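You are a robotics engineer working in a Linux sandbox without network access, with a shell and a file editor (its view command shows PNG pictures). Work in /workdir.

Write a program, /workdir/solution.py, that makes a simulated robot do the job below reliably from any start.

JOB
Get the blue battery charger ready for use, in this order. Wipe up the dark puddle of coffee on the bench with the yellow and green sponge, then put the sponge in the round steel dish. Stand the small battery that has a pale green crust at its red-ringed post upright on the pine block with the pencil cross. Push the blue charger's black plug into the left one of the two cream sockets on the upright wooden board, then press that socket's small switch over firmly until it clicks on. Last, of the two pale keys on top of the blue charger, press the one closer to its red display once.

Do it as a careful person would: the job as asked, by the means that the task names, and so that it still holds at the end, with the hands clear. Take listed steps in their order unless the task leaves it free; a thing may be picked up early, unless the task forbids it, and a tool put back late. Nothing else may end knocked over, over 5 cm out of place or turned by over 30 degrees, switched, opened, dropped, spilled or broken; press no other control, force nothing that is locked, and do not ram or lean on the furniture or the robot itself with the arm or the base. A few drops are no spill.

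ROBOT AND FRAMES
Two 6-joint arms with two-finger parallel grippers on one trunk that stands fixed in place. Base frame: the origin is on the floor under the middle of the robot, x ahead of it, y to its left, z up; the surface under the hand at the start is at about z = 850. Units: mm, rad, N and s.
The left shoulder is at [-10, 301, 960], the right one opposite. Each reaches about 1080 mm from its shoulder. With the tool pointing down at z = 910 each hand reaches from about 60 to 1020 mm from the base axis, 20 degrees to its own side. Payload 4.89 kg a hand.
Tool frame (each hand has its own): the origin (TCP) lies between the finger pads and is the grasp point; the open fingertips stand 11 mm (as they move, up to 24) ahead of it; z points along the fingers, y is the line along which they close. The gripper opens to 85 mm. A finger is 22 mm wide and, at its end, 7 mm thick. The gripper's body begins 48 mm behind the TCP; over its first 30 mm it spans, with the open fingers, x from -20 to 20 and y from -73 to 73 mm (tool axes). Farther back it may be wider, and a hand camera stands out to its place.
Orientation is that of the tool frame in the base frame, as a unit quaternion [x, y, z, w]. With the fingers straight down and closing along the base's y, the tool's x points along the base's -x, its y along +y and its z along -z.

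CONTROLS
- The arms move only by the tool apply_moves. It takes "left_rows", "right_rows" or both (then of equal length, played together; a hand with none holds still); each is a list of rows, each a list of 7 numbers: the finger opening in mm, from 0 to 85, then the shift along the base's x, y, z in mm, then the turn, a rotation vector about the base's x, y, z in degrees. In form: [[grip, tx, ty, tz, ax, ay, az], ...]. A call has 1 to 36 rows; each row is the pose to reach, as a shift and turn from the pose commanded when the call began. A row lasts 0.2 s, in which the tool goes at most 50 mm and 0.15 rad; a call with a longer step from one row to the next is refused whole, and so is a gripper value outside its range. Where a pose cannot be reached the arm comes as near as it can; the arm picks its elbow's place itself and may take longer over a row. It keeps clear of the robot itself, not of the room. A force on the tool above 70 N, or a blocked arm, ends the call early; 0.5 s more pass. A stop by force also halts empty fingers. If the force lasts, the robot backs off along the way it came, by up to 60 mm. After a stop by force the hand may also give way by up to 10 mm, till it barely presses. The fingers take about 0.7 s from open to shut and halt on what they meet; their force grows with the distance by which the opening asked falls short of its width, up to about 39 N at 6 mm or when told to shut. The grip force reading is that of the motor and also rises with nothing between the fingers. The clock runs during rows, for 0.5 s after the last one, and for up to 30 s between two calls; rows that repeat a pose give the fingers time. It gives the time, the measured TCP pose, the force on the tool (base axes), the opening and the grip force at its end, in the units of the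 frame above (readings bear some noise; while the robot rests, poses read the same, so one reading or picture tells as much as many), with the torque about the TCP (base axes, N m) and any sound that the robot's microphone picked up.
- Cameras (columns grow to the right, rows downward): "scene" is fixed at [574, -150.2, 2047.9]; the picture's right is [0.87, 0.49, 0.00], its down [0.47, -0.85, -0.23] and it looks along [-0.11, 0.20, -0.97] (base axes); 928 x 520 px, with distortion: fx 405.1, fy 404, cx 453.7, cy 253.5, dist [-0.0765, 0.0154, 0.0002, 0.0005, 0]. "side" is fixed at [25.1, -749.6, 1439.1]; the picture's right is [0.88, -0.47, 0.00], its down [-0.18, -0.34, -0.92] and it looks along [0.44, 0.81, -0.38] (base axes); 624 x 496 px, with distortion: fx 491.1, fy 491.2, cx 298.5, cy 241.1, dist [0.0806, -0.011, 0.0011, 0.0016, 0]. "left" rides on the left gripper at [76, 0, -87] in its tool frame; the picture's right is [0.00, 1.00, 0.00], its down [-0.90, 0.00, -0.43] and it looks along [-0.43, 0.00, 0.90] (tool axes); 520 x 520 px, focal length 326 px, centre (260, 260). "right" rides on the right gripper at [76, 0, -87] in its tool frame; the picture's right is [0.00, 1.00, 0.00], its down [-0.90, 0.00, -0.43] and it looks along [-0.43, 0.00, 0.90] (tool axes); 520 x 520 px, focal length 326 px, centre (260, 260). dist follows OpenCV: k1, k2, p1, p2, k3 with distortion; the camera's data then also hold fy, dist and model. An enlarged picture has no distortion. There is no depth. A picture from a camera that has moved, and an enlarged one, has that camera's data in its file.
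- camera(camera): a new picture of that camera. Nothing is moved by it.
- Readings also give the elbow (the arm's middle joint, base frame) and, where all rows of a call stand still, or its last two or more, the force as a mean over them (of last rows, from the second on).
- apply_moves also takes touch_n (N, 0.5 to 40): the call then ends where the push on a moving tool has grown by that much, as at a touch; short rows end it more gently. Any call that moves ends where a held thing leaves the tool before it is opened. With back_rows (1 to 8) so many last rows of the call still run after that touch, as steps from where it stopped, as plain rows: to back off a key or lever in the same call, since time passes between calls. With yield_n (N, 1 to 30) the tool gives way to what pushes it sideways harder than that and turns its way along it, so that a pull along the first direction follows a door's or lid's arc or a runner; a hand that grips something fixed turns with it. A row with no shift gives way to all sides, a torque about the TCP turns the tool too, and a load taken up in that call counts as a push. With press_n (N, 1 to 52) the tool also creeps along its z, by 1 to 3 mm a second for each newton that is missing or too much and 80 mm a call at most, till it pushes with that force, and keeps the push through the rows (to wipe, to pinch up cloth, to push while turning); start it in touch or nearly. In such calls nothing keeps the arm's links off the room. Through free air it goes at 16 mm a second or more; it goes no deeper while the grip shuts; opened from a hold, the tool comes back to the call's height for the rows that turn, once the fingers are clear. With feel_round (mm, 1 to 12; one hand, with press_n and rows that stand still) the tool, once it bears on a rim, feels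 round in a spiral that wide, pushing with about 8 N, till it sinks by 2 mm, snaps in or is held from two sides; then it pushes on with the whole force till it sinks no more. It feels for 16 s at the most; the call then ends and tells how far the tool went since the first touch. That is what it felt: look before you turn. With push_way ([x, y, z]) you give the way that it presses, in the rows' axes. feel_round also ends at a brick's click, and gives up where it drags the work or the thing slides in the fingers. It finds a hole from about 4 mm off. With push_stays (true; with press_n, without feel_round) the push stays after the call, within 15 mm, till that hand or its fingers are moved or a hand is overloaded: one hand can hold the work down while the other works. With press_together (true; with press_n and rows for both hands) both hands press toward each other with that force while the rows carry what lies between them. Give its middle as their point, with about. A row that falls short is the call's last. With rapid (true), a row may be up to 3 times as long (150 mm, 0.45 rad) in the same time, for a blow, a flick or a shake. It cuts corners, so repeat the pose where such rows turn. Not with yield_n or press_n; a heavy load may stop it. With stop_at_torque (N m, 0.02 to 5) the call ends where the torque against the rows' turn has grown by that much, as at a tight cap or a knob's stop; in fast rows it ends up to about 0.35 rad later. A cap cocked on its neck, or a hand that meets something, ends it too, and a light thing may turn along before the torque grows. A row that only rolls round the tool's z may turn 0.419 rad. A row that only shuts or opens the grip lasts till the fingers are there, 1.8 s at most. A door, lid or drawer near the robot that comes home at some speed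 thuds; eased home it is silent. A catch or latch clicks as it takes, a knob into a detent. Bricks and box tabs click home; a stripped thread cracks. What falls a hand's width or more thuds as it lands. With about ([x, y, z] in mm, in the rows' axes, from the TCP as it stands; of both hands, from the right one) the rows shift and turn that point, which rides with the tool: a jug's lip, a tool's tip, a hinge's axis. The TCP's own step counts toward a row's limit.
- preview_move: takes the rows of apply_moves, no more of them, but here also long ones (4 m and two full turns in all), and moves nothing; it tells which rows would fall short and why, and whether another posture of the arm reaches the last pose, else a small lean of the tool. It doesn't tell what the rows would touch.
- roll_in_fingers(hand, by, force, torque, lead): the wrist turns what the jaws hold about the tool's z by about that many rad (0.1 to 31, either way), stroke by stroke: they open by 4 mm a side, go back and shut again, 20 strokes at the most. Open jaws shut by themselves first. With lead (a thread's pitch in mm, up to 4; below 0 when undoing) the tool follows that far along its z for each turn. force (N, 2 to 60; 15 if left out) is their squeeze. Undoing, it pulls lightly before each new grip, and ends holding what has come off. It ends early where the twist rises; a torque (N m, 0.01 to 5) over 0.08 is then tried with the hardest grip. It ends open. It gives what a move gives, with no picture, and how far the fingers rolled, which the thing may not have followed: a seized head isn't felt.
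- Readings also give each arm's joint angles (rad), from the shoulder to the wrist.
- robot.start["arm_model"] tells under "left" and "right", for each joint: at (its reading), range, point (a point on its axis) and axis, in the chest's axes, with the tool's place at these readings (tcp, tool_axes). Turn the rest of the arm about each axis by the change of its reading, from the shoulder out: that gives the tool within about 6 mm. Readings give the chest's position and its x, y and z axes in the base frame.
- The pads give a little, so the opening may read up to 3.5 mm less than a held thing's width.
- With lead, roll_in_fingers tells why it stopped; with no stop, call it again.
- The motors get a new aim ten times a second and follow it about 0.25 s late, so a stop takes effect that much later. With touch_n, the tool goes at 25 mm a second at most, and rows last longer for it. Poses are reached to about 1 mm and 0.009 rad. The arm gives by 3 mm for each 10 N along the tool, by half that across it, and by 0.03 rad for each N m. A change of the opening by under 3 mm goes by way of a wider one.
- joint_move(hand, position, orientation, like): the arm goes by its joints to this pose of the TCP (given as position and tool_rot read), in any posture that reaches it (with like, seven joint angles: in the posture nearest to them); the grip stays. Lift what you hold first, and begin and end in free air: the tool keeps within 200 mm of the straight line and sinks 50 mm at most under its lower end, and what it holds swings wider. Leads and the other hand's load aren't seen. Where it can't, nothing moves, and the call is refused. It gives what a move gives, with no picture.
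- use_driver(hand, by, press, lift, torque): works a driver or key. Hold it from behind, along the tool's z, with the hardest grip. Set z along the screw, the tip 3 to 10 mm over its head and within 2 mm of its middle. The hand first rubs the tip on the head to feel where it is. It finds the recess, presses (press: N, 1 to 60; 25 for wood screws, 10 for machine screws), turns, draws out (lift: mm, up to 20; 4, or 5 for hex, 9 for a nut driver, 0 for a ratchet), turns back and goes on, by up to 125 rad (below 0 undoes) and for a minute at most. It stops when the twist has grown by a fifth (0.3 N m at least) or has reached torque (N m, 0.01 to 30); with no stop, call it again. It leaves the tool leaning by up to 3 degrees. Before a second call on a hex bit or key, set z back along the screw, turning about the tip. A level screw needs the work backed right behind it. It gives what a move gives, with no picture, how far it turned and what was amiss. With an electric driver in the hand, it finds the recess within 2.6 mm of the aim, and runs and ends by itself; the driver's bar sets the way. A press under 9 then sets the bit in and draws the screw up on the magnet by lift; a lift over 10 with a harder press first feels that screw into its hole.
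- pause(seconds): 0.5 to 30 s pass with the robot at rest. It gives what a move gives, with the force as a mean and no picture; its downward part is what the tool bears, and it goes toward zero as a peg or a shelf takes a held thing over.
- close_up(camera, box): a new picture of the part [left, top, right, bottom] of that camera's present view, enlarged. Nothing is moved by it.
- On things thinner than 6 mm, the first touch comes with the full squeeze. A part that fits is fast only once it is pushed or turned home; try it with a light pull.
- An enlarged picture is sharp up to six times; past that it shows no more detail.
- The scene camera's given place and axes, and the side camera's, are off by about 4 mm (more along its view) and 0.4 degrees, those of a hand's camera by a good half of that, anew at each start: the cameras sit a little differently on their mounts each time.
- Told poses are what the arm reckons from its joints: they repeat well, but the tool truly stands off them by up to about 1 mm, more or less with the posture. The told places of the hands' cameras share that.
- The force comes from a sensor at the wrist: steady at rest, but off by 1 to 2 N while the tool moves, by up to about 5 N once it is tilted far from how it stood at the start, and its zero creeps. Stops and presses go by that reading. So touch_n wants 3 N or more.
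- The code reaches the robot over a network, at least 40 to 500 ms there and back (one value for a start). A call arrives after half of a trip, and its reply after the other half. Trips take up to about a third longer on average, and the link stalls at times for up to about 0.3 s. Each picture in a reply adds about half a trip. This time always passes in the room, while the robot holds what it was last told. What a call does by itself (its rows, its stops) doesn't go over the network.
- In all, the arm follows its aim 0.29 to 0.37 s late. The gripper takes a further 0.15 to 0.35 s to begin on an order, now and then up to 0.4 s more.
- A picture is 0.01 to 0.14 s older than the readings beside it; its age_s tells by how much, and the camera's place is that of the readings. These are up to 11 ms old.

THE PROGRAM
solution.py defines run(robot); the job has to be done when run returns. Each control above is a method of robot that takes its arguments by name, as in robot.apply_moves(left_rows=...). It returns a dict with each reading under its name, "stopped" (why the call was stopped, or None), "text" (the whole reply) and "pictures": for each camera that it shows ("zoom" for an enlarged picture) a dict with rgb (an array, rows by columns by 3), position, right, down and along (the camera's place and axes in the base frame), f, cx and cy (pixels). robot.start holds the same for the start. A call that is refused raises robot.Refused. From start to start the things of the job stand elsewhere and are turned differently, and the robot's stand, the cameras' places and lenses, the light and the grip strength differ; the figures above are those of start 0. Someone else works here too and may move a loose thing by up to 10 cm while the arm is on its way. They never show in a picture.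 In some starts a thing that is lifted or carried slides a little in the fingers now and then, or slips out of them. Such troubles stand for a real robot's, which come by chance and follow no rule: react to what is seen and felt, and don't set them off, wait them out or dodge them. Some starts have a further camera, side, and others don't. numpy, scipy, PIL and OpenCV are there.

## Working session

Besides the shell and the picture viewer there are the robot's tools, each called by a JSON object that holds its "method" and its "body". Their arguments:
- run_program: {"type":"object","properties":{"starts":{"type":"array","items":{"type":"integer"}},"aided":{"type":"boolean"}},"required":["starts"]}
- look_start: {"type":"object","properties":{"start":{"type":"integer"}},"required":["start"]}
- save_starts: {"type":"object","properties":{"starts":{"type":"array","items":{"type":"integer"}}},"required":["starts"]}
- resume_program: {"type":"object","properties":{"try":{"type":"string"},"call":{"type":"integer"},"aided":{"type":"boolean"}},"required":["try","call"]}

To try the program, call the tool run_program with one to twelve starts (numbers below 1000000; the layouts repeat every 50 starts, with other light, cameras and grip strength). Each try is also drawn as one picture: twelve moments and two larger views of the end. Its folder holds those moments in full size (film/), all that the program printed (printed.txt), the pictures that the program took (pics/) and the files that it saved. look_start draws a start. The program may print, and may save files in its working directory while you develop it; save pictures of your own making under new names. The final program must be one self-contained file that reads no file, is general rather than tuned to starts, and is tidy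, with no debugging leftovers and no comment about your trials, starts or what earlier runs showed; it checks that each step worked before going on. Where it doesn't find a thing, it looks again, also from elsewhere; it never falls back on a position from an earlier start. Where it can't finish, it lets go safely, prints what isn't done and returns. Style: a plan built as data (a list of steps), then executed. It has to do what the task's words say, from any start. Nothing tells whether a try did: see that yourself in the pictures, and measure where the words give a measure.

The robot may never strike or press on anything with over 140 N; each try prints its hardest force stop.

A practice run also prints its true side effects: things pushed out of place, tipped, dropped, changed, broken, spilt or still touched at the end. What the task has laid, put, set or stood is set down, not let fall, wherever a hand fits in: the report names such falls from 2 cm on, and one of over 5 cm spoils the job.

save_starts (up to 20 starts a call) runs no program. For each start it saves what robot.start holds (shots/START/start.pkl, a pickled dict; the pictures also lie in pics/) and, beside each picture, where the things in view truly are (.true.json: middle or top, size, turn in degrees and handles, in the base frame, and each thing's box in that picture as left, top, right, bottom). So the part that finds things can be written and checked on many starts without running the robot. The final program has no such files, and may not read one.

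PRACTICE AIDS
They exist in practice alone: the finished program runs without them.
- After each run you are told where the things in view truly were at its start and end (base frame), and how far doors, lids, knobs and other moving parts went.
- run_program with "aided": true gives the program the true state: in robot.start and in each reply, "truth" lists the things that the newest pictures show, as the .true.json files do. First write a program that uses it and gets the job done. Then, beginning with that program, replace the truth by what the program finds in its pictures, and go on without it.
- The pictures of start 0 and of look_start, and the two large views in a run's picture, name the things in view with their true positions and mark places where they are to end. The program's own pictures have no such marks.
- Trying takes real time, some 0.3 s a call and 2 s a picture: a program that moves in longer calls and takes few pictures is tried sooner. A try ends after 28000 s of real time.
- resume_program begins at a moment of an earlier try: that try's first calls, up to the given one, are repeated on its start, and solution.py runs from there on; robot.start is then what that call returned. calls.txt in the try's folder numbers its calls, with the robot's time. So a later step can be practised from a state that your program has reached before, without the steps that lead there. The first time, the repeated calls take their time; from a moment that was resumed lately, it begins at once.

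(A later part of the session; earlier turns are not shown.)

```bash
cd /workdir; cat src/i_power.py
```

```text
# ---------------------------------------------------------------- the plug, the switch and the key

PINS_DOWN = np.diag([1.0, -1.0, -1.0])
PLUG_BALLS = np.array([(0, 0, -12.7, 20), (0, 0, 8, 14), (28, 0, -12.7, 8)], float)
BODY_WIDTH, SLEEVE_WIDTH = 35.5, 11.0
BODY_OPENING, SLEEVE_OPENING = 54.0, 32.0
TWIST_COST, HAND_OVER_COST = 100.0, 50.0
PLUG_REST = (-60, 270)          # from the socket
PLUG_LOOKOUTS = ((-120, 210), (-120, 30), (-120, 370), (-280, 120), (-280, 330), (0, 240))      # from the socket


def body_grasp(lean, spin, flip, beyond):
    """Tool pose in the plug's frame: across its body from behind, leaning away from the sleeve, the tips beyond its face."""
    tips = Pose([4, 0, beyond - 11 * math.sin(math.radians(lean))], turn("y", lean) @ turn("z", flip))
    return Pose(R=turn("z", spin)) @ tips.backed(tip_reach(BODY_WIDTH))


def sleeve_grasp(lean, roll, flip):
    """Tool pose in the plug's frame: across the sleeve, leaning toward the lead."""
    along = 20.5 + 8 * math.sin(math.radians(lean)) + 11 * math.cos(math.radians(lean))
    R = turn("x", roll) @ turn("y", -lean) @ turn("z", flip)
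    return Pose(PLUG_MIDDLE + [along, 0, 0], R).backed(tip_reach(SLEEVE_WIDTH) - 8)


BODY_GRASPS = [(0.3 * abs(lean - 40) + 0.25 * abs(spin) + 2 * (3.5 - beyond), body_grasp(lean, spin, flip, beyond))
               for beyond in (3.5, 0.0) for lean in (40, 33, 48, 55) for spin in (0, 15, -15, 30, -30) for flip in (0, 180)]


def slant_of(pose):
    return angle_between(pose.R[:, 2], -UP)


def twist_cost(winding):
    """The cost of bringing the plug to the socket with that winding; a full turn too few or too many coils the lead."""
    return TWIST_COST * (abs(winding - 180) > 180)


def hands_gap(left, right):
    """The gap between both hands at a hand-over, their fingers counting as a little thinner."""
    def balls(pose, opening):
        return placed(pose, np.vstack([finger_balls(opening) - [0, 0, 0, 4], HAND_BALLS]))
    return ball_gap(balls(left, SLEEVE_OPENING), balls(right, BODY_OPENING))


class Job(Chores):
    """The plug, the switch and the key."""

    socket_measured = plug_left_in = key_pressed = False
    keys = first_shown = None
    tries_in_hand = key_tried = 0
    failed_grasps = ()
    winding = -30.0         # heading of the plug's sleeve, counted on through whole turns; 90 with the lead straight

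    def failed_before(self, grasp):
        return any(grasp.angle_to(failed) < 22 for failed in self.failed_grasps)

    def swing(self, hand, start, end):
        """How far (degrees, anticlockwise) a hand turns between two poses, by the way that its wrist allows."""
        first, last = (self.rig.arms[hand].solve(pose) for pose in (start, end))
        return last["yaw"] - first["yaw"] if first and last else 0.0

    def winding_at(self, hand, pose):
        return self.winding + self.swing(hand, self.counted_at[hand], pose)

    def count_winding(self):
        """Adds to the winding how far the hand that holds the plug has turned since the last count."""
        holders = [hand for hand in self.held if self.held[hand][0] == "plug"]
        if holders:
            self.winding = self.winding_at(holders[-1], self.rig.pose(holders[-1]))
        self.counted_at = {hand: self.rig.pose(hand) for hand in HANDS}

    def release(self, hand, opening):
        self.count_winding()
        super().release(hand, opening)

    def resting_poses(self, hand):
        """The plug is best put down in the open, with its lead untwisted."""
        name, inside, _ = self.held[hand]
        if name != "plug":
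            return super().resting_poses(hand)
        places = (vec(*(self.known["sockets"].p[:2] + PLUG_REST), BENCH + PIN_LENGTH), self.taken_from[name].p)
        poses = [(40 * far + 2 * abs(pitch), Pose(place, turn("z", way) @ turn("y", pitch) @ PINS_DOWN))
                 for far, place in enumerate(places) for pitch in (0, -25, 25) for way in range(0, 360, 30)]
        poses = [(cost, pose) for cost, pose in poses + [(60, self.taken_from[name])]
                 if self.room.gap(hand, pose @ inside.inv(), ("arm",)) > 0 and slant_of(pose @ inside.inv()) < 65]
        return [pose for _, pose in sorted(poses, key=lambda pair: pair[0] + abs(self.winding_at(hand, pair[1] @ inside.inv()) - 50))]

    def view_along(self, hand, point, way, radius, distance=250.0):
        """An enlarged view of a point, from the free place that looks most nearly along a way."""
        def direction(angles):
            return turn("z", angles[0]) @ turn("y", -angles[1]) @ -UP
        angles = sorted(((azimuth, slant) for azimuth in range(-150, 151, 15) for slant in (10, 23, 36, 48, 60, 72, 82)),
                        key=lambda pair: angle_between(direction(pair), way))
        poses = (camera_pose(point, *pair, distance + further) for pair in angles for further in (0, 70))
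        self.room.travel_to_any(hand, (pose for pose in poses if self.room.in_sight(pose, point, ("plug", "sockets"))), 22.0)
        return close_picture(self.rig, hand, point, radius)

    def measure_socket(self):
        """Finds the left socket's slots from two places, and makes sure that its neighbour is on its right."""
        for nearest in (210, 250, 290):
            rough, views, slots = self.known["sockets"], [], []
            for side in (55, -55):
                poses = [camera_pose(rough.p + [0, side, -10], 0, slant, nearest + further)
                         for further in (0, 40, 80) for slant in (72, 60)]
                self.make_way("right", poses[0])
                self.room.travel_to_any("right", poses)
                views.append(close_picture(self.rig, "right", rough.p, 55))
                slots.append(max((find_slots(views[-1], rough.backed(back)) for back in range(-24, 49, 12)),
                                 key=lambda found: found[0])[1])
            pair = find_sockets(picture(self.rig, "right"), (rough.p, 130))
            if pair and all(point is not None for point in slots):
                point, miss = crossing(views, slots)
                if miss < 1.5 and abs(point[1] - pair[1].p[1]) < 35 and abs(point[2] - SOCKET_HEIGHT) < 12:
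                    self.known["sockets"], self.socket_measured = Pose(point, FACING), True
                    return
            self.search(["sockets"])
        raise Trouble("could not make out the socket's slots")

    def measure_lying_plug(self):
        """The full pose of the plug on the bench, looked for before the sockets first and then farther afield."""
        socket, refuted = self.known["sockets"].p, []
        places = [self.known.pop("plug").p] if "plug" in self.known else []
        for place in places + [socket + [x, y, 0] for x, y in PLUG_LOOKOUTS]:
            try:
                self.room.travel_to_any("right", hovering([*place[:2], BENCH], 270))
            except Trouble:
                continue
            sightings = find_plugs(self.look("right"), (place, 190))
            for _, near in sorted(sightings, key=lambda found: found[0] * (-1.0 if found[1][0] < socket[0] else -0.6))[:2]:
                if any(np.linalg.norm(near - other) < 25 for other in refuted):
                    continue
                self.known["plug"] = Pose(near - 9 * UP, DOWN)
                try:
                    views = [self.view_along("right", near, vec(*way), 62) for way in ((0.3, 1, -1), (1, 0, -1.2), (0.3, -1, -1))]
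                    self.known["plug"], score = PlugFit(views).best(plug_guesses(views, near))
                except Trouble:
                    score = 0.0
                if score > 0.5:
                    return self.known["plug"]
                refuted.append(near)
                del self.known["plug"]
        raise Trouble("could not find the plug")

    def measure_held_plug(self, hand):
        """Measures how the plug sits in a hand, with that hand's camera and two views from the other's."""
        _, inside, width = self.held[hand]
        tool = self.rig.pose(hand)
        plug = tool @ inside
        middle = plug(vec(4, 0, -6))
        if hand == "right":
            ways = [vec(1, -0.9, -0.15), vec(0.55, -1, -0.15), vec(0, -1, -0.4)]
            views = [self.view_along("left", middle + [14, 0, 0], way, 60) for way in ways]
        else:
            views = [self.view_along("right", middle, way, 48) for way in (vec(1, 0.15, -0.5), vec(0.1, 1, -0.75))]
        views.append(close_picture(self.rig, hand, middle, 48))
        self.check_hold(hand)
        pivot = tool(vec(0, 0, tip_reach(width) - 8))
        about = Pose(pivot, tool.R)
        guesses = [about @ Pose(R=turn("y", angle)) @ about.inv() @ plug for angle in (0, 12, -12, 25, -25)]
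        if hand == "left":
            guesses += [guess @ Pose(PLUG_MIDDLE, turn("x", roll)) @ Pose(-PLUG_MIDDLE)
                        for guess in guesses[:3] for roll in (20, -20, 45, -45)]
        fit = PlugFit(views, finger_parts(tool, width), [2.0] * (len(views) - 1) + [0.4])
        plug, score = fit.best(guesses)
        if score < 0.5:
            plug, score = fit.best([guess.shifted(shift) for guess in guesses[:5] for shift in np.r_[7 * tool.R.T[::2], -7 * tool.R.T[::2]]])
        if score < 0.45:
            raise Trouble(f"could not make out how the plug sits in the {hand} hand")
        self.sits(hand, tool.inv() @ plug, PLUG_BALLS)
        for view, offset in zip(views, fit.offsets):
            view.at -= offset[:2] @ view.axes[:2]
        return plug, views

    def slots_by_plug(self, views):
        """The socket's frame, set right by views whose errors the plug in them has shown."""
        socket = self.known["sockets"]
        weight, pull = np.diag(vec(1.5, 0.6, 1.2) ** -2), np.zeros(3)
        for view in views:
            _, point = find_slots(view, socket)
            if point is not None and np.linalg.norm(point - socket.p) < 9:
                ray = unit(point - view.at)
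                across = (np.eye(3) - np.outer(ray, ray)) / 0.35 ** 2
                weight, pull = weight + across, pull + across @ (point - socket.p)
        return socket.shifted(np.linalg.solve(weight, pull))

    def fits_socket(self, grasp, short=6.0):
        """Whether a hand that holds the plug like this can bring it to so many mm short of home."""
        home = self.known["sockets"].backed(short) @ grasp
        body = self.room.body("right", home, BODY_OPENING)
        return (body is not None and slant_of(home) < 70 and self.room.things_gap(body[1], ("plug",)) > 6
                and self.room.things_gap(body[0], ("plug",)) > -2
                and self.room.gap("right", self.known["sockets"].backed(80) @ grasp, ("plug", "arm"), BODY_WIDTH) > 10)

    def direct_grasps(self, plug):
        """Grasps of the lying plug with which the right hand can also push it in: (cost, hand, grasp)."""
        for cost, grasp in BODY_GRASPS:
            pose = plug @ grasp
            if (slant_of(pose) < 58 and not self.failed_before(grasp)
                    and self.approach_gap("right", pose, BODY_OPENING) > 10 and self.fits_socket(grasp)):
                swing = self.swing("right", pose, self.known["sockets"] @ grasp)
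                yield cost + 0.04 * abs(swing) + 0.1 * slant_of(pose) + twist_cost(self.winding + swing), "right", grasp

    def lifting_grasps(self, plug):
        """Grasps of the lying plug's sleeve, for the left hand, that leave room for the right one: (cost, hand, grasp)."""
        partners = [grasp for cost, grasp in BODY_GRASPS if cost < 5 and self.fits_socket(grasp)]
        for lean, roll, flip in itertools.product((40, 30, 20, 10), range(-180, 180, 15), (0, 180)):
            grasp = sleeve_grasp(lean, roll, flip)
            pose = plug @ grasp
            if slant_of(pose) < 50 and not self.failed_before(grasp):
                gap = self.approach_gap("left", pose, SLEEVE_OPENING)
                room = max(hands_gap(grasp, partner) for partner in partners) if gap > 5 else 0
                meeting = self.meeting(grasp, pose, self.winding, partners) if room > 9 else None
                if meeting:
                    cramped = max(14 - gap, 0) + max(14 - room, 0) + 0.1 * slant_of(pose) + 11 * abs(pose.R[2, 1])
                    yield HAND_OVER_COST + cramped + meeting[0], "left", grasp

    def meeting(self, grasp, now, winding, partners):
        """Where the left hand, which holds the plug by a grasp, can offer it to the right: (cost, its pose), or None."""
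        partners = [partner for partner in partners if hands_gap(grasp, partner) > 9][:6]
        socket, options = self.known["sockets"], []
        for way, pitch, roll in itertools.product(range(0, 181, 30), (-20, 0, 20), range(-100, 101, 20)):
            R = turn("z", way) @ turn("y", pitch) @ turn("x", roll) @ PINS_DOWN
            for extra, place in ((0, (-85, 235, 25)), (1, (-70, 290, 70))):
                plug = Pose(socket.p + place, R)
                left = plug @ grasp
                if slant_of(left) < 62 and self.rig.arms["left"].reaches(left):
                    first = self.swing("left", now, left)
                    for partner in partners:
                        right = plug @ partner
                        slants = slant_of(left), slant_of(right)
                        if slants[1] < 62 and self.rig.arms["right"].reaches(right):
                            second = self.swing("right", right, socket @ partner)
                            cost = 0.05 * (sum(slants) + max(slants)) + 0.02 * abs(way - 90) + 0.01 * (abs(first) + abs(second))
                            options.append((extra + cost + twist_cost(winding + first + second), len(options), left, right))
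        for cost, _, left, right in sorted(options)[:200]:
            if (self.room.gap("left", left, ("plug", "arm"), SLEEVE_WIDTH) > 20
                    and ball_gap(self.room.body("left", left)[1], self.room.body("right", right)[1]) > 12
                    and self.approach_gap("right", right, BODY_OPENING) > 20):
                return cost, left
        return None

    def grasp_plug(self, hand, plug, grasp, opening, widths, blockers=()):
        """Brings the fingers round the plug, with a last look at it on the way, and shuts them."""
        self.room.travel(hand, (plug @ grasp).backed(75), ignore=("plug",))
        shift = plug_shift(close_picture(self.rig, hand, plug(PLUG_MIDDLE), 60), plug, blockers)
        if shift is None or np.linalg.norm(shift) > 7:
            raise Trouble("the plug is no longer where it was")
        self.known["plug"] = plug = plug.shifted(shift)
        self.failed_grasps += (grasp,)
        self.rig.set_grip(hand, opening)
        self.rig.move(hand, (plug @ grasp).backed(38), mm=15)
        if self.rig.feel(hand, plug @ grasp, 6.0) and np.linalg.norm(self.rig.pose(hand).p - (plug @ grasp).p) > 4:
            self.rig.move(hand, (plug @ grasp).backed(75), mm=15)
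            raise Trouble("the fingers met something on their way round the plug")
        self.count_winding()
        self.close_on(hand, "plug", 0, widths, PLUG_BALLS)
        self.failed_grasps = self.failed_grasps[:-1]

    def draw_plug_clear(self, plug):
        """Pinches the lead where the hand has room, and slides the plug away from what stands near it."""
        middle = plug(PLUG_MIDDLE + [55, 0, 0])
        views = [self.view_along("right", middle, plug.R[:, 0] * along + np.cross(UP, plug.R[:, 0]) * across - UP, 100)
                 for along, across in ((-0.3, 0.7), (-0.3, -0.7), (0, 0))]
        pinches = []
        for count, frame in enumerate(trace_lead(views, plug)):
            for roll, pitch, flip in itertools.product((0, 20, -20, 35, -35), (0, 25, -25), (0, 180)):
                R = turn("z", heading(frame.R[:, 0])) @ turn("x", roll) @ turn("y", pitch) @ turn("z", flip) @ DOWN
                pinch = Pose(frame.p, R).backed(tip_reach(0) - min(12.0, frame.p[2] - BENCH))
                pinches.append((1.2 * count + 0.1 * slant_of(pinch), len(pinches), pinch))
        pinch = next((pinch for _, _, pinch in sorted(pinches)
                      if self.approach_gap("right", pinch, SLEEVE_OPENING) > 4.5), None)
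        if pinch is None:
            raise NoRoom("neither hand can get at the plug or its lead")
        balls, free = placed(plug, PLUG_BALLS), self.known["sockets"].p[:2] + PLUG_LOOKOUTS[0]

        def merit(shift):
            gaps = [self.room.things_gap(balls + [*(part * shift), 0], ("plug",)) for part in (0, 0.3, 0.6, 1)]
            blocked = min(gaps) < min(gaps[0], 0) - 2 or self.room.way_gap("right", [pinch, pinch.shifted(shift)], ("plug",), 8) < 2
            return min(gaps[-1], 70) - 0.2 * np.linalg.norm((plug.p + shift)[:2] - free) - 500 * blocked
        shift = max((60 * turn("z", way)[:, 0] for way in range(0, 360, 15)), key=merit)
        self.room.travel("right", pinch.backed(75), ignore=("plug",))
        self.rig.set_grip("right", SLEEVE_OPENING)
        self.rig.feel("right", pinch, 5.0, mm=5.0)
        self.rig.set_grip("right", 0)
        self.rig.feel("right", self.rig.pose("right").shifted(shift + 3 * UP), 12.0, mm=5.0)
        self.rig.set_grip("right", SLEEVE_OPENING)
        self.rig.move("right", self.rig.pose("right").backed(90), mm=20)
        self.known["plug"], self.failed_grasps = plug.shifted(shift), ()

    def take_plug(self):
        self.park("left")
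        plug = self.measure_lying_plug()
        self.winding += wrap(heading(plug.R[:, 0]) - self.winding)
        options = list(self.direct_grasps(plug))
        if not any(cost < HAND_OVER_COST for cost, _, _ in options):
            options += self.lifting_grasps(plug)
        if not options:
            self.draw_plug_clear(plug)
            raise Trouble("the plug had to be drawn clear first")
        _, hand, grasp = min(options, key=lambda option: option[0])
        if hand == "right":
            self.grasp_plug(hand, plug, grasp, BODY_OPENING, (31, 39))
        else:
            self.park("right")
            self.grasp_plug(hand, plug, grasp, SLEEVE_OPENING, (6, 16))
        self.rise(hand, 135, pace=14.0)
        self.check_hold(hand)

    def hand_over(self):
        ranked = sorted(BODY_GRASPS, key=lambda pair: pair[0] + 20 * self.failed_before(pair[1]))
        partners = [grasp for _, grasp in ranked if self.fits_socket(grasp)]
        for _ in range(3):
            self.count_winding()
            meeting = self.meeting(self.held["left"][1].inv(), self.rig.pose("left"), self.winding, partners)
            if meeting is None:
                break
            self.make_way("left", meeting[1])
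            self.room.travel("left", meeting[1], mm=20, degrees=5)
            plug, _ = self.measure_held_plug("left")
            left = self.rig.pose("left")
            free = [grasp for grasp in partners if hands_gap(left, plug @ grasp) > 6
                    and self.approach_gap("right", plug @ grasp, BODY_OPENING) > 12
                    and ball_gap(self.room.body("left", left)[1], self.room.body("right", plug @ grasp)[1]) > 10]
            if free:
                grasp = min(free, key=lambda grasp: twist_cost(
                    self.winding_at("left", left) + self.swing("right", plug @ grasp, self.known["sockets"] @ grasp)))
                self.grasp_plug("right", plug, grasp, BODY_OPENING, (31, 39), finger_parts(left, self.rig.opening("left")))
                return
        raise Trouble("the hands cannot meet at the plug")

    def line_up(self):
        """Holds the plug before the slots and measures both; gives the socket's frame as it shows beside the plug."""
        for _ in range(4):
            before = self.held["right"][1]
            if not self.fits_socket(before.inv(), 11.0):
                self.put_back()
                raise Trouble("the plug has turned too far in the fingers")
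            stage = self.known["sockets"].backed(46) @ before.inv()
            self.make_way("right", stage)
            self.room.travel("right", stage, mm=20, degrees=5)
            _, views = self.measure_held_plug("right")
            if before.angle_to(self.held["right"][1]) < 4.5:
                return self.slots_by_plug(views[:2])
        raise Trouble("the plug keeps turning in the fingers")

    def push(self, newtons, **search):
        """Presses toward the board with the right hand for a while."""
        self.rig.play("right", [self.rig.pose("right")] * 10, press_n=newtons, push_way=[1, 0, 0], **search)

    def ease_pins_in(self, aim):
        """Creeps forward with the plug, feeling round if the pins land beside the slots.

        Tells whether they went in, by their depth and by how they resist a light pull."""
        inside = self.held["right"][1]

        def depth():
            return PIN_LENGTH + (aim.inv() @ self.rig.pose("right") @ inside).p[2]
        self.rig.move("right", aim.backed(PIN_LENGTH + 5) @ inside.inv(), mm=5)
        free = self.rig.wrench("right")[0]
        for _ in range(10):
            self.rig.play("right", [aim.backed(PIN_LENGTH - depth() - 1.4) @ inside.inv()])
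            if depth() > 3 or free - self.rig.wrench("right")[0] > 3:
                break
        if depth() < 3:
            self.push(16.0, feel_round=1.5 + 0.5 * self.tries_in_hand)
        for newtons in (16.0, 22.0):
            if 2.5 < depth() < 9.5:
                self.push(newtons)
        least = max(depth() - 3, 5.0)
        for _ in range(8):
            if depth() < least:
                break
            self.rig.play("right", [self.rig.pose("right").shifted([-2, 0, 0])] * 3)
            if self.rig.wrench("right")[0] - free > 3:
                self.push(22.0)
                return True
        return False

    def insert_plug(self):
        """Starts the plug in the socket and lets go of it once it is felt to be in."""
        aim = self.line_up()
        inside = self.held["right"][1]
        if self.room.gap("right", aim @ inside.inv(), ("plug", "sockets")) < 8:
            self.park("left")
        self.rig.listen()
        started = self.ease_pins_in(aim)
        self.check_hold("right")
        if not started and not self.rig.heard("snap"):
            self.rig.move("right", self.rig.pose("right").shifted([-32, 0, 0]), mm=5)
            raise Trouble("the pins did not go into the slots")
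        self.release("right", BODY_OPENING)
        self.plug_left_in = True
        self.rig.move("right", self.rig.pose("right").backed(70), mm=12)

    def push_plug_home(self):
        """Presses on the middle of the plug's back, with a corner of the shut fingers, till it snaps in."""
        socket = self.known["sockets"]
        home = Pose(socket(vec(9.5, 0, -30.7)), turn("y", -60) @ DOWN).backed(tip_reach(0))
        self.park("left")
        self.room.travel("right", home.shifted([-50, 0, 0]), ignore=("plug",))
        self.rig.set_grip("right", 0)
        self.rig.move("right", home.shifted([-20, 0, 0]), mm=10)
        self.plug_left_in = self.rig.feel("right", home.shifted([12, 0, 0]), 5.0, mm=2.0)
        for newtons in (30.0, 42.0, 52.0):
            if self.plug_left_in and (newtons == 30.0 or not self.rig.heard("snap")):
                self.push(newtons)
                self.plug_left_in = self.rig.pose("right").p[0] < home.p[0] + 14
        self.rig.move("right", home.shifted([-50, 0, 0]), mm=15)
        if not self.plug_left_in:
            self.known["plug"] = Pose([socket.p[0] - 80, socket.p[1] + 40, BENCH + 17], DOWN)
            raise Trouble("the plug did not stay in the socket")
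        self.known["plug"] = socket
        if not self.rig.heard("snap"):
            shift = plug_shift(self.view_along("left", socket(PLUG_MIDDLE), vec(0, -1, -0.4), 55), socket)
            if shift is None or shift[0] < -3:
                raise Trouble("the plug does not go home")

    def plug_in(self):
        if not self.socket_measured:
            self.measure_socket()
        if self.tries_in_hand >= 3:
            self.put_back()
        if not self.held and not self.plug_left_in:
            self.tries_in_hand = 0
            self.take_plug()
        if self.held:
            self.tries_in_hand += 1
        if "left" in self.held:
            if "right" not in self.held:
                self.hand_over()
            self.release("left", SLEEVE_OPENING)
            self.rig.move("left", self.rig.pose("left").backed(90), mm=15)
            self.rig.set_grip("left", OPEN)
            self.park("left")
        if "right" in self.held:
            self.insert_plug()
        self.push_plug_home()

    def read_charger(self):
        """The two keys and the lit marks of the display, from a close look with the left hand."""
        for count in range(6):
            if count == 3:
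                self.search(["charger"])
            display = self.known["charger"].p
            self.room.travel_to_any("left", hovering(display + [10, -30, 0], 130 + 30 * (count % 3), (0, 50, -50)[count % 3]))
            view = close_picture(self.rig, "left", display, 120)
            keys, marks = find_keys(view, display), display_marks(view, display)
            if keys is not None and marks is not None:
                return keys, marks
        raise Trouble("could not make out the charger's keys and display")

    def switch_on(self):
        socket = self.known["sockets"]

        def tips_at(across, back=0.0):
            return Pose(socket(LEVER_PIVOT + [9, across, -19]), turn("y", -25) @ DOWN).backed(tip_reach(0) + back)
        self.park("left")
        self.room.travel("right", tips_at(30, 70))
        self.rig.set_grip("right", 0)
        self.rig.move("right", tips_at(30), mm=12)
        self.rig.feel("right", tips_at(-6), 25.0, mm=3.0)
        self.rig.move("right", tips_at(22), mm=10)
        self.rig.move("right", tips_at(22, 70), mm=20)
        self.rig.set_grip("right", OPEN)
        self.park("right")
        self.keys, self.first_shown = self.read_charger()
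        if self.first_shown.sum() * MARK_MM ** 2 < 25:
            self.push_plug_home()
            raise Trouble("the charger's display stays dark")

    def press_key(self):
        """Presses the key, unless a press has already been heard or has changed the display."""
        if not self.key_pressed and self.key_tried:
            self.keys, shown = self.read_charger()
            self.key_pressed = marks_differ(shown, self.first_shown)
        if self.key_pressed:
            return
        near, far = self.keys
        top = pointing_down(near, wrap(heading(near - far) - 90, 180)).backed(tip_reach(0))
        self.room.travel("left", top.backed(60))
        self.rig.set_grip("left", 0)
        self.rig.move("left", top.backed(9), mm=12)
        poses = [top.backed(back) for back in np.arange(7.5, -9, -1.5)] + [top.backed(0), top.backed(12), top.backed(25)]
        self.rig.listen()
        self.rig.play("left", poses, touch_n=7.0 + 4 * self.key_tried, back_rows=3)
        self.key_tried, self.key_pressed = self.key_tried + 1, self.rig.heard("click")
        self.rig.move("left", top.backed(90), mm=25)
        self.rig.set_grip("left", OPEN)
        if not marks_differ(self.read_charger()[1], self.first_shown) and not self.key_pressed:
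            raise Trouble("the key did not click and the display is unchanged")
```

```bash
cd /workdir; cat src/f_room.py src/g_job.py
```

```text
# ---------------------------------------------------------------- keeping clear

REST = {"left": Pose([360, 440, 1260], DOWN), "right": Pose([340, -420, 1260], DOWN)}
CLUTTER = 40.0          # height kept free above the bench for all but the fingers
HAND_BALLS = np.array([(0, y, -64, 21) for y in (-52, -26, 0, 26, 52)] + [(0, y, -88, 36) for y in (-10, 10)]
                      + [(0, 0, z, 40) for z in (-120, -150, -180, -210)] + [(0, 0, -242, 50), (0, 0, -275, 48)]
                      + [(-40, 0, -103, 26), (55, 0, -108, 16), (83, 0, -100, 23)], float)


def finger_balls(opening):
    """The fingers as balls (x, y, z, radius) in the tool frame."""
    tip, half = tip_reach(opening), opening / 2
    return np.array([ball for side in (-1, 1) for ball in
                     [(x, side * (half + 4 + lean), tip - back, 5 + lean) for x in (-6, 6)
                      for back, lean in ((5, 0), (15, 1), (26, 2), (37, 3))]
                     + [(0, side * (0.7 * half + 26), tip - 55, 15)]], float)


def placed(pose, balls):
    return np.c_[pose(balls[:, :3]), balls[:, 3]]


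def box_balls(frame, size, radius):
    """Balls that fill a box hanging below its top face."""
    spans = [np.linspace(radius, extent - radius, max(1, math.ceil(extent / radius / 1.5))) for extent in size]
    points = np.stack(np.meshgrid(*spans), -1).reshape(-1, 3) - size * [0.5, 0.5, 1]
    return np.c_[frame(points), np.full(len(points), radius)]


def link_balls(solution):
    chain = [solution[name] for name in ("hub", "bend", "forearm_end", "elbow")]
    return np.array([(*(a + t * (b - a)), 50) for a, b, count in zip(chain, chain[1:], (2, 2, 7))
                     for t in np.arange(1, count + 1) / count])


def ball_gap(a, b):
    return float((np.linalg.norm(a[:, None, :3] - b[None, :, :3], axis=2) - a[:, None, 3] - b[None, :, 3]).min())


def box_gaps(balls, frame, low, high):
    local = frame.inv()(balls[:, :3])
    outside = np.maximum(np.array(low) - local, local - np.array(high))
    return np.linalg.norm(np.maximum(outside, 0), axis=1) + np.minimum(outside.max(1), 0) - balls[:, 3]


def top_box(size):
    return -size * [0.5, 0.5, 1], size * [0.5, 0.5, 0]


# Boxes (low corner, high corner) that each thing fills, in its own frame.
SOLIDS = {
    "sponge": [top_box(SPONGE_SIZE)],
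    "block": [top_box(BLOCK_SIZE)],
    "battery": [top_box(BATTERY_SIZE), ((-70, -16, 0), (70, 16, 17))],
    "dish": [((-a, -b, -DISH_HEIGHT), (a, b, 0)) for a, b in ((74, 30), (57, 57), (30, 74))],
    "plug": [((-20, -20, -27), (33, 20, 17))],
    "charger": [((-125, -125, -92), (95, 125, -2))],
    "sockets": [((-92, -170, 34), (140, 70, 70)),           # the board
                ((-30, -130, 0), (30, 30, 36)),             # the round bosses
                ((-76, -138, 6), (-28, 38, 36)),            # the switch boxes
                ((-52, -112, -18), (-43, 14, 6)),           # the levers
                ((36, -340, -166), (140, -168, -76)),       # what stands to the right of them, low in front
                ((20, -320, -152), (36, -184, -96)),
                ((20, -400, -10), (140, -170, 60)),         # and farther back
                ((35, 70, 20), (140, 400, 300)),            # the leads to the left of them
                ((-600, -900, 300), (140, 1400, 600))],     # the back wall
}


class Room:
    """What is known of the things on the bench, and ways past them."""

    def __init__(self, rig):
        self.rig = rig
        self.known, self.stand = {}, {}
        self.load = {hand: None for hand in HANDS}       # (name, balls in the tool frame)

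    def body(self, hand, pose, opening=None):
        """The fingers, and the rest of hand and arm, as balls; None where the arm cannot take the pose."""
        solution = self.rig.arms[hand].reaches(pose)
        if solution is None:
            return None
        fingers = placed(pose, finger_balls(self.rig.opening(hand) if opening is None else opening))
        return fingers, np.vstack([placed(pose, HAND_BALLS), link_balls(solution)])

    def arm_balls(self, hand):
        """The whole arm as it stands."""
        if self.stand.get(hand, (None,))[0] is not self.rig.now:
            pose = self.rig.pose(hand)
            solution = self.rig.arms[hand].solve(pose)
            parts = [placed(pose, finger_balls(self.rig.opening(hand))), placed(pose, HAND_BALLS)]
            self.stand[hand] = (self.rig.now, np.vstack(parts + ([link_balls(solution)] if solution else [])))
        return self.stand[hand][1]

    def things_gap(self, balls, ignore=()):
        held = [load[0] for load in self.load.values() if load]
        return min([999.0] + [box_gaps(balls, self.known[name], *box).min() for name in self.known
                              if name not in ignore and name not in held for box in SOLIDS.get(name, ())])

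    def gap(self, hand, pose, ignore=(), opening=None):
        """How far (mm) the arm in that pose stays from everything; very negative if it cannot get there."""
        body = self.body(hand, pose, opening)
        if body is None:
            return -999.0
        fingers, rest = body
        balls = np.vstack([fingers, rest] + ([placed(pose, self.load[hand][1])] if self.load[hand] else []))
        gaps = [self.things_gap(balls, ignore), (balls[:, 2] - balls[:, 3]).min() - BENCH + 6,
                (rest[:, 2] - rest[:, 3]).min() - BENCH - CLUTTER + 10]
        if "arm" not in ignore:
            gaps.append(ball_gap(np.vstack([fingers, rest]), self.arm_balls(OTHER[hand])) - 5)
        return float(min(gaps))

    def way_gap(self, hand, poses, ignore=(), opening=None):
        """The least gap along straight moves through the poses."""
        least, arm = 999.0, self.rig.arms[hand]
        for a, b in zip(poses, poses[1:]):
            at = arm.between(a, b)
            swept = sum(at(t / 4).angle_to(at((t + 1) / 4)) for t in range(4))
            count, before = 2 + int(np.linalg.norm(b.p - a.p) / 20 + swept / 7), None
            for t in np.linspace(0, 1, count):
                solution = arm.solve(at(t))
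                if solution is None or (before is not None and np.abs(solution["joints"] - before).max() > 45):
                    return -999.0
                before, least = solution["joints"], min(least, self.gap(hand, at(t), ignore, opening))
        return least

    def way(self, hand, here, target, ignore=(), margin=14.0):
        """Poses through which the hand gets from here to the target untouched, or None."""
        ends = min(self.gap(hand, here, ignore), self.gap(hand, target, ignore))
        if self.gap(hand, target, ignore) < -3:
            return None
        need, top = min(margin, ends - 1.5), max(here.p[2], target.p[2])
        ways = [[]]
        for height in (top, top + 50, top + 120, top + 200):
            a, b = (Pose([*pose.p[:2], height], pose.R) for pose in (here, target))
            ways += [[a, b], [a, Pose(a.p, b.R), b], [a, Pose(b.p, a.R), b]]
        for home in (REST[hand], Pose([400, REST[hand].p[1] / 2, 1180], DOWN)):
            ways += [[home], [here.shifted(80 * UP), home, target.shifted(80 * UP)],
                     [here.backed(80), home, target.backed(80)]]
        for via in ways:
            if self.way_gap(hand, [here, *via, target], ignore) >= need:
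                poses = [here, *via, target]
                return [b for a, b in zip(poses, poses[1:])
                        if b is target or np.linalg.norm(b.p - a.p) > 1 or a.angle_to(b) > 1]
        return None

    def travel(self, hand, target, ignore=(), margin=14.0, **pace):
        way = self.way(hand, self.rig.pose(hand), target, ignore, margin)
        if way is None:
            raise NoRoom(f"the {hand} hand has no clear way")
        self.rig.move(hand, *way, **pace)

    def travel_to_any(self, hand, targets, least=12.0, margin=14.0, **pace):
        """Goes to the first of the poses that is free and can be got to; returns it."""
        for target in targets:
            if self.gap(hand, target) >= least:
                way = self.way(hand, self.rig.pose(hand), target, margin=margin)
                if way is not None:
                    self.rig.move(hand, *way, **pace)
                    return target
        raise NoRoom(f"the {hand} hand has no room")

    def in_sight(self, pose, point, ignore=()):
        """Whether a hand in that pose has a free line from its camera to the point."""
        line = point + np.linspace(0.08, 1, 24)[:, None] * (pose(CAMERA_AT) - point)
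        return self.things_gap(np.c_[line, np.full(24, 22.0)], ignore) > 0


# ---------------------------------------------------------------- looking and handling

FINDERS = {"sockets": find_sockets, "charger": find_charger, "puddle": find_puddle, "sponge": find_sponge,
           "dish": find_dish, "block": find_block, "battery": find_battery}
BACK_AREA = (vec(720, 0, BENCH), (240, 620))
LOOKOUTS = (("left", (380, 280, 1300)), ("right", (380, -285, 1300)), ("right", (440, -370, 1280)),
            ("left", (420, 100, 1220)), ("left", (400, 520, 1220)), ("right", (500, -220, 1220)),
            ("right", (300, -60, 1200)), ("left", (600, 300, 1250)))


def pointing_down(point, yaw=0.0):
    return Pose(point, turn("z", yaw) @ DOWN)


def hovering(point, height, yaw=0.0):
    """Poses for a look down at a point, the best first."""
    return [pointing_down([point[0] - back, point[1], point[2] + height + higher], yaw + swing)
            for higher in (0, 50, 110) for back in (0, 50) for swing in (0, 40, -40)]


def apart(a, b):
    """Level distance (mm) and turn (degrees) between two poses of a box."""
    return np.linalg.norm((a.p - b.p)[:2]), abs(wrap(heading(a.R[:, 0]) - heading(b.R[:, 0]), 180))


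class Bench:
    """Finding, taking and putting down things."""

    def __init__(self, robot):
        self.rig = Rig(robot)
        self.room = Room(self.rig)
        self.known, self.load = self.room.known, self.room.load
        self.held = {}              # hand: (name, the thing's pose in the tool frame, opening when taken)
        self.taken_from = {}
        self.wet = None             # points of the puddle as first seen

    def blind_spots(self, view, camera, with_load=True):
        for hand in HANDS:
            if hand != camera:
                view.hide_balls(self.room.arm_balls(hand))
            if with_load and hand in self.held:
                name, inside, _ = self.held[hand]
                for low, high in SOLIDS[name]:
                    view.hide((self.rig.pose(hand) @ inside)(corners(np.array(low) - 5, np.array(high) + 5)))
        return view

    def look(self, camera):
        return self.blind_spots(picture(self.rig, camera), camera)

    def calibrate(self, hand, picture_data):
        """Measures how a hand's camera sits; tells whether that worked."""
        error, share = mount_error(picture_data, self.rig.opening(hand))
        if share > 0.6:
            self.rig.camera_error[hand] = error
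        return share > 0.6

    def detect(self, view, name, area):
        """A finder's result; the sponge may also lie in the dish or on the block, the battery stand on the block."""
        found = FINDERS[name](view, area)
        for support, floor in (("dish", BENCH + DISH_FLOOR), ("block", BENCH + BLOCK_SIZE[2])):
            if support in self.known and (name, support) in (("sponge", "dish"), ("sponge", "block"), ("battery", "block")):
                under = self.known[support]
                if np.all(np.abs(under.p - area[0])[:2] < np.array(area[1]) + 50):
                    raised = FINDERS[name](view, (under.p, 150), floor)
                    if raised and box_gaps(np.array([[*raised[1].p[:2], under.p[2], 0]]), under, *SOLIDS[support][-1])[0] <= 0:
                        found = raised
        return found

    def search(self, names):
        """Looks over the bench from one place after another till the things are found."""
        scores = {}

        def note(view, trust):
            for name in names:
                if scores.get(name, 0) < 0.8:
                    found = self.detect(view, name, BACK_AREA if name in ("sockets", "charger") else BENCH_AREA)
                    if found and trust * found[0] > scores.get(name, 0):
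                        scores[name], self.known[name] = trust * found[0], found[1]
        if self.held:
            self.put_back()
            raise Trouble(f"the {names[0]} is no longer where it was")
        for count, (hand, point) in enumerate(LOOKOUTS):
            try:
                self.make_way(hand, pointing_down(point))
                self.room.travel(hand, pointing_down(point))
            except Trouble:
                continue
            note(self.look(hand), 1.0)
            if count == 5 and len(scores) < len(names):
                note(self.look("scene"), 0.6)
            if len(scores) == len(names) and (count >= 4 or min(scores.values()) > 0.7):
                return
        if len(scores) < len(names):
            raise Trouble("could not find the " + " or the ".join(name for name in names if name not in scores))

    def make_way(self, hand, pose):
        """Sends the other hand to its rest if it is near the pose."""
        body = self.room.body(hand, pose)
        if body is not None and ball_gap(np.vstack(body), self.room.arm_balls(OTHER[hand])) < 60:
            self.park(OTHER[hand])

    def park(self, hand):
        if np.linalg.norm(self.rig.pose(hand).p - REST[hand].p) > 10:
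            self.room.travel(hand, REST[hand])

    def locate(self, hand, name, height=210.0, reach=190.0):
        """The thing's pose from a close look; searches the bench if it has gone. Also gives that view."""
        for _ in range(4):
            last = self.known[name]
            ahead = (70, 0, 0) if hand in self.held else (0, 0, 0)
            self.make_way(hand, hovering(last.p + ahead, height)[0])
            self.room.travel_to_any(hand, hovering(last.p + ahead, height))
            view = self.look(hand)
            found = self.detect(view, name, (last.p, reach))
            if found is None:
                self.search([name])
                continue
            self.known[name] = found[1]
            if np.linalg.norm((found[1].p - last.p)[:2]) < 45:
                return found, view
        raise Trouble(f"could not get a good look at the {name}")

    def approach_gap(self, hand, pose, opening, name="plug"):
        """The least gap while a hand comes straight in to a grasp on the named thing."""
        return min(self.room.gap(hand, pose.backed(back), (name, "arm"), opening) for back in (0, 30, 70))

    def best_grasp(self, hand, name, depth, width, shifts):
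        """The freest grasp across a box: (gap, pose, opening)."""
        top, options = self.known[name], []
        for flip in (0, 180):
            for shift in shifts:
                for pitch in (0, 14, -14, 28, -28):
                    for opening in (OPEN, width + 11):
                        pose = top @ Pose([shift, 0, -depth], turn("y", pitch) @ turn("z", flip) @ DOWN)
                        gap = self.approach_gap(hand, pose, opening, name)
                        if gap > -50:
                            twist = abs(self.rig.arms[hand].solve(pose)["joints"][5])
                            cost = 0.1 * abs(shift) + 0.12 * abs(pitch) + 0.01 * twist + 0.1 * (OPEN - opening)
                            options.append((min(gap, 7.0) - cost, gap, pose, opening))
        return max(options, key=lambda option: option[0])[1:] if options else (-999.0, None, OPEN)

    def reach_round(self, hand, name, depth, width, shifts):
        """Brings the open fingers round a box, looking again at the last moment; False if there is no room."""
        self.locate(hand, name)
        for _ in range(4):
            planned = self.known[name]
            gap, grasp, opening = self.best_grasp(hand, name, depth, width, shifts)
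            if gap < -1:
                return False
            self.make_way(hand, grasp)
            self.room.travel(hand, grasp.backed(depth + 85))
            found = self.detect(self.look(hand), name, (planned.p, 150))
            if found is None:
                self.locate(hand, name)
                continue
            self.known[name] = found[1]
            distance, angle = apart(found[1], planned)
            if distance < 9 and angle < 9:
                _, grasp, opening = self.best_grasp(hand, name, depth, width, shifts)
                self.rig.set_grip(hand, opening)
                self.rig.move(hand, grasp.backed(depth + 36), mm=25)
                if self.rig.feel(hand, grasp, 7.0, mm=5.0) and np.linalg.norm(self.rig.pose(hand).p - grasp.p) > 7:
                    self.rig.move(hand, grasp.backed(depth + 85), mm=25)
                    raise Trouble(f"the fingers met something on their way round the {name}")
                return True
        raise Trouble(f"the {name} does not stay in its place")

    def close_on(self, hand, name, opening, widths, balls):
        """Shuts the fingers and notes the thing as held; its width must be within the widths."""
        width = self.rig.set_grip(hand, opening)
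        if not widths[0] < width < widths[1] or self.rig.now[hand + "_finger_force"] < 2.5:
            self.rig.set_grip(hand, max(widths[1] + 12, 30))
            raise Trouble(f"the {hand} hand missed the {name}")
        inside = self.rig.pose(hand).inv() @ self.known[name]
        self.held[hand], self.load[hand] = (name, inside, width), (name, placed(inside, balls))
        if OTHER[hand] not in self.held:
            self.taken_from[name] = self.known[name]

    def sits(self, hand, inside, balls):
        """Notes a new pose of the held thing in the tool frame."""
        name, _, width = self.held[hand]
        self.held[hand], self.load[hand] = (name, inside, width), (name, placed(inside, balls))

    def holds(self, hand):
        return (hand in self.held and self.rig.now[hand + "_finger_force"] > 2.0
                and self.rig.opening(hand) > 0.7 * self.held[hand][2])

    def check_hold(self, hand):
        if not self.holds(hand):
            raise Trouble(f"the {hand} hand lost what it held")

    def release(self, hand, opening):
        name, inside, _ = self.held.pop(hand)
        self.load[hand] = None
        if not any(other[0] == name for other in self.held.values()):
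            self.known[name] = self.rig.pose(hand) @ inside
        self.rig.set_grip(hand, opening)

    def carrying(self, hand, top):
        """The tool pose that brings the held box's top to a pose, whichever way round suits the wrist."""
        inside, here = self.held[hand][1], self.rig.pose(hand)
        poses = [top @ Pose(R=turn("z", flip)) @ inside.inv() for flip in (0, 180)]
        return max(poses, key=lambda pose: min(self.room.way_gap(hand, [here, pose], ("block", "dish", "plug")), 10)
                   - 0.03 * here.angle_to(pose))

    def rise(self, hand, mm, pace=25.0):
        self.rig.move(hand, self.rig.pose(hand).shifted(mm * UP), mm=pace)

    def recover(self):
        """After a trouble: forgets what has slipped away, and takes empty hands up out of it."""
        self.rig.call("pause", seconds=1.0)
        for hand in HANDS:
            if hand in self.held and not self.holds(hand):
                name, inside, width = self.held[hand]
                self.release(hand, min(width + 20, OPEN))
                fallen = self.known[name]
                self.known[name] = (Pose([*fallen.p[:2], BENCH + 17], DOWN) if name == "plug" else
                                    flat_pose([*fallen.p[:2], BENCH - SOLIDS[name][0][0][2]], heading(fallen.R[:, 0])))
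            if hand not in self.held:
                here = self.rig.pose(hand)
                if self.room.gap(hand, here) < 25:
                    self.rig.play(hand, self.rig.steps(hand, [here.backed(70)], 15, 5))
                self.rig.set_grip(hand, OPEN)

    def set_down(self, hand):
        """Lowers what the hand holds till it stands, lets go and draws back."""
        name, _, width = self.held[hand]
        here = self.rig.pose(hand)
        self.rig.feel(hand, Pose([*here.p[:2], BENCH + 20], here.R), 12.0 if name == "battery" else 4.0)
        self.release(hand, width + 28)
        self.rig.move(hand, self.rig.pose(hand).backed(90), mm=20)
        self.rig.set_grip(hand, OPEN)

    def resting_poses(self, hand):
        return [self.taken_from[self.held[hand][0]]]

    def put_back(self):
        """Sets down whatever is held, where it was taken from."""
        if len(self.held) == 2:
            self.release("left", 32.0)
            self.recover()
        for hand in list(self.held):
            name, inside, _ = self.held[hand]
            try:
                self.park(OTHER[hand])
                self.room.travel_to_any(hand, [(pose @ inside.inv()).shifted(45 * UP) for pose in self.resting_poses(hand)],
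                                        least=0.0, margin=4.0, mm=20)
            except Trouble:
                print(f"The {name} is set down where the hand is.")
            self.set_down(hand)

    def look_afresh(self):
        self.put_back()
        self.search(["dish", "block", "sponge", "battery", "charger"])

    def let_go(self):
        self.recover()
        self.put_back()
        self.clear_hands()

    def clear_hands(self):
        for hand in HANDS:
            self.park(hand)
```

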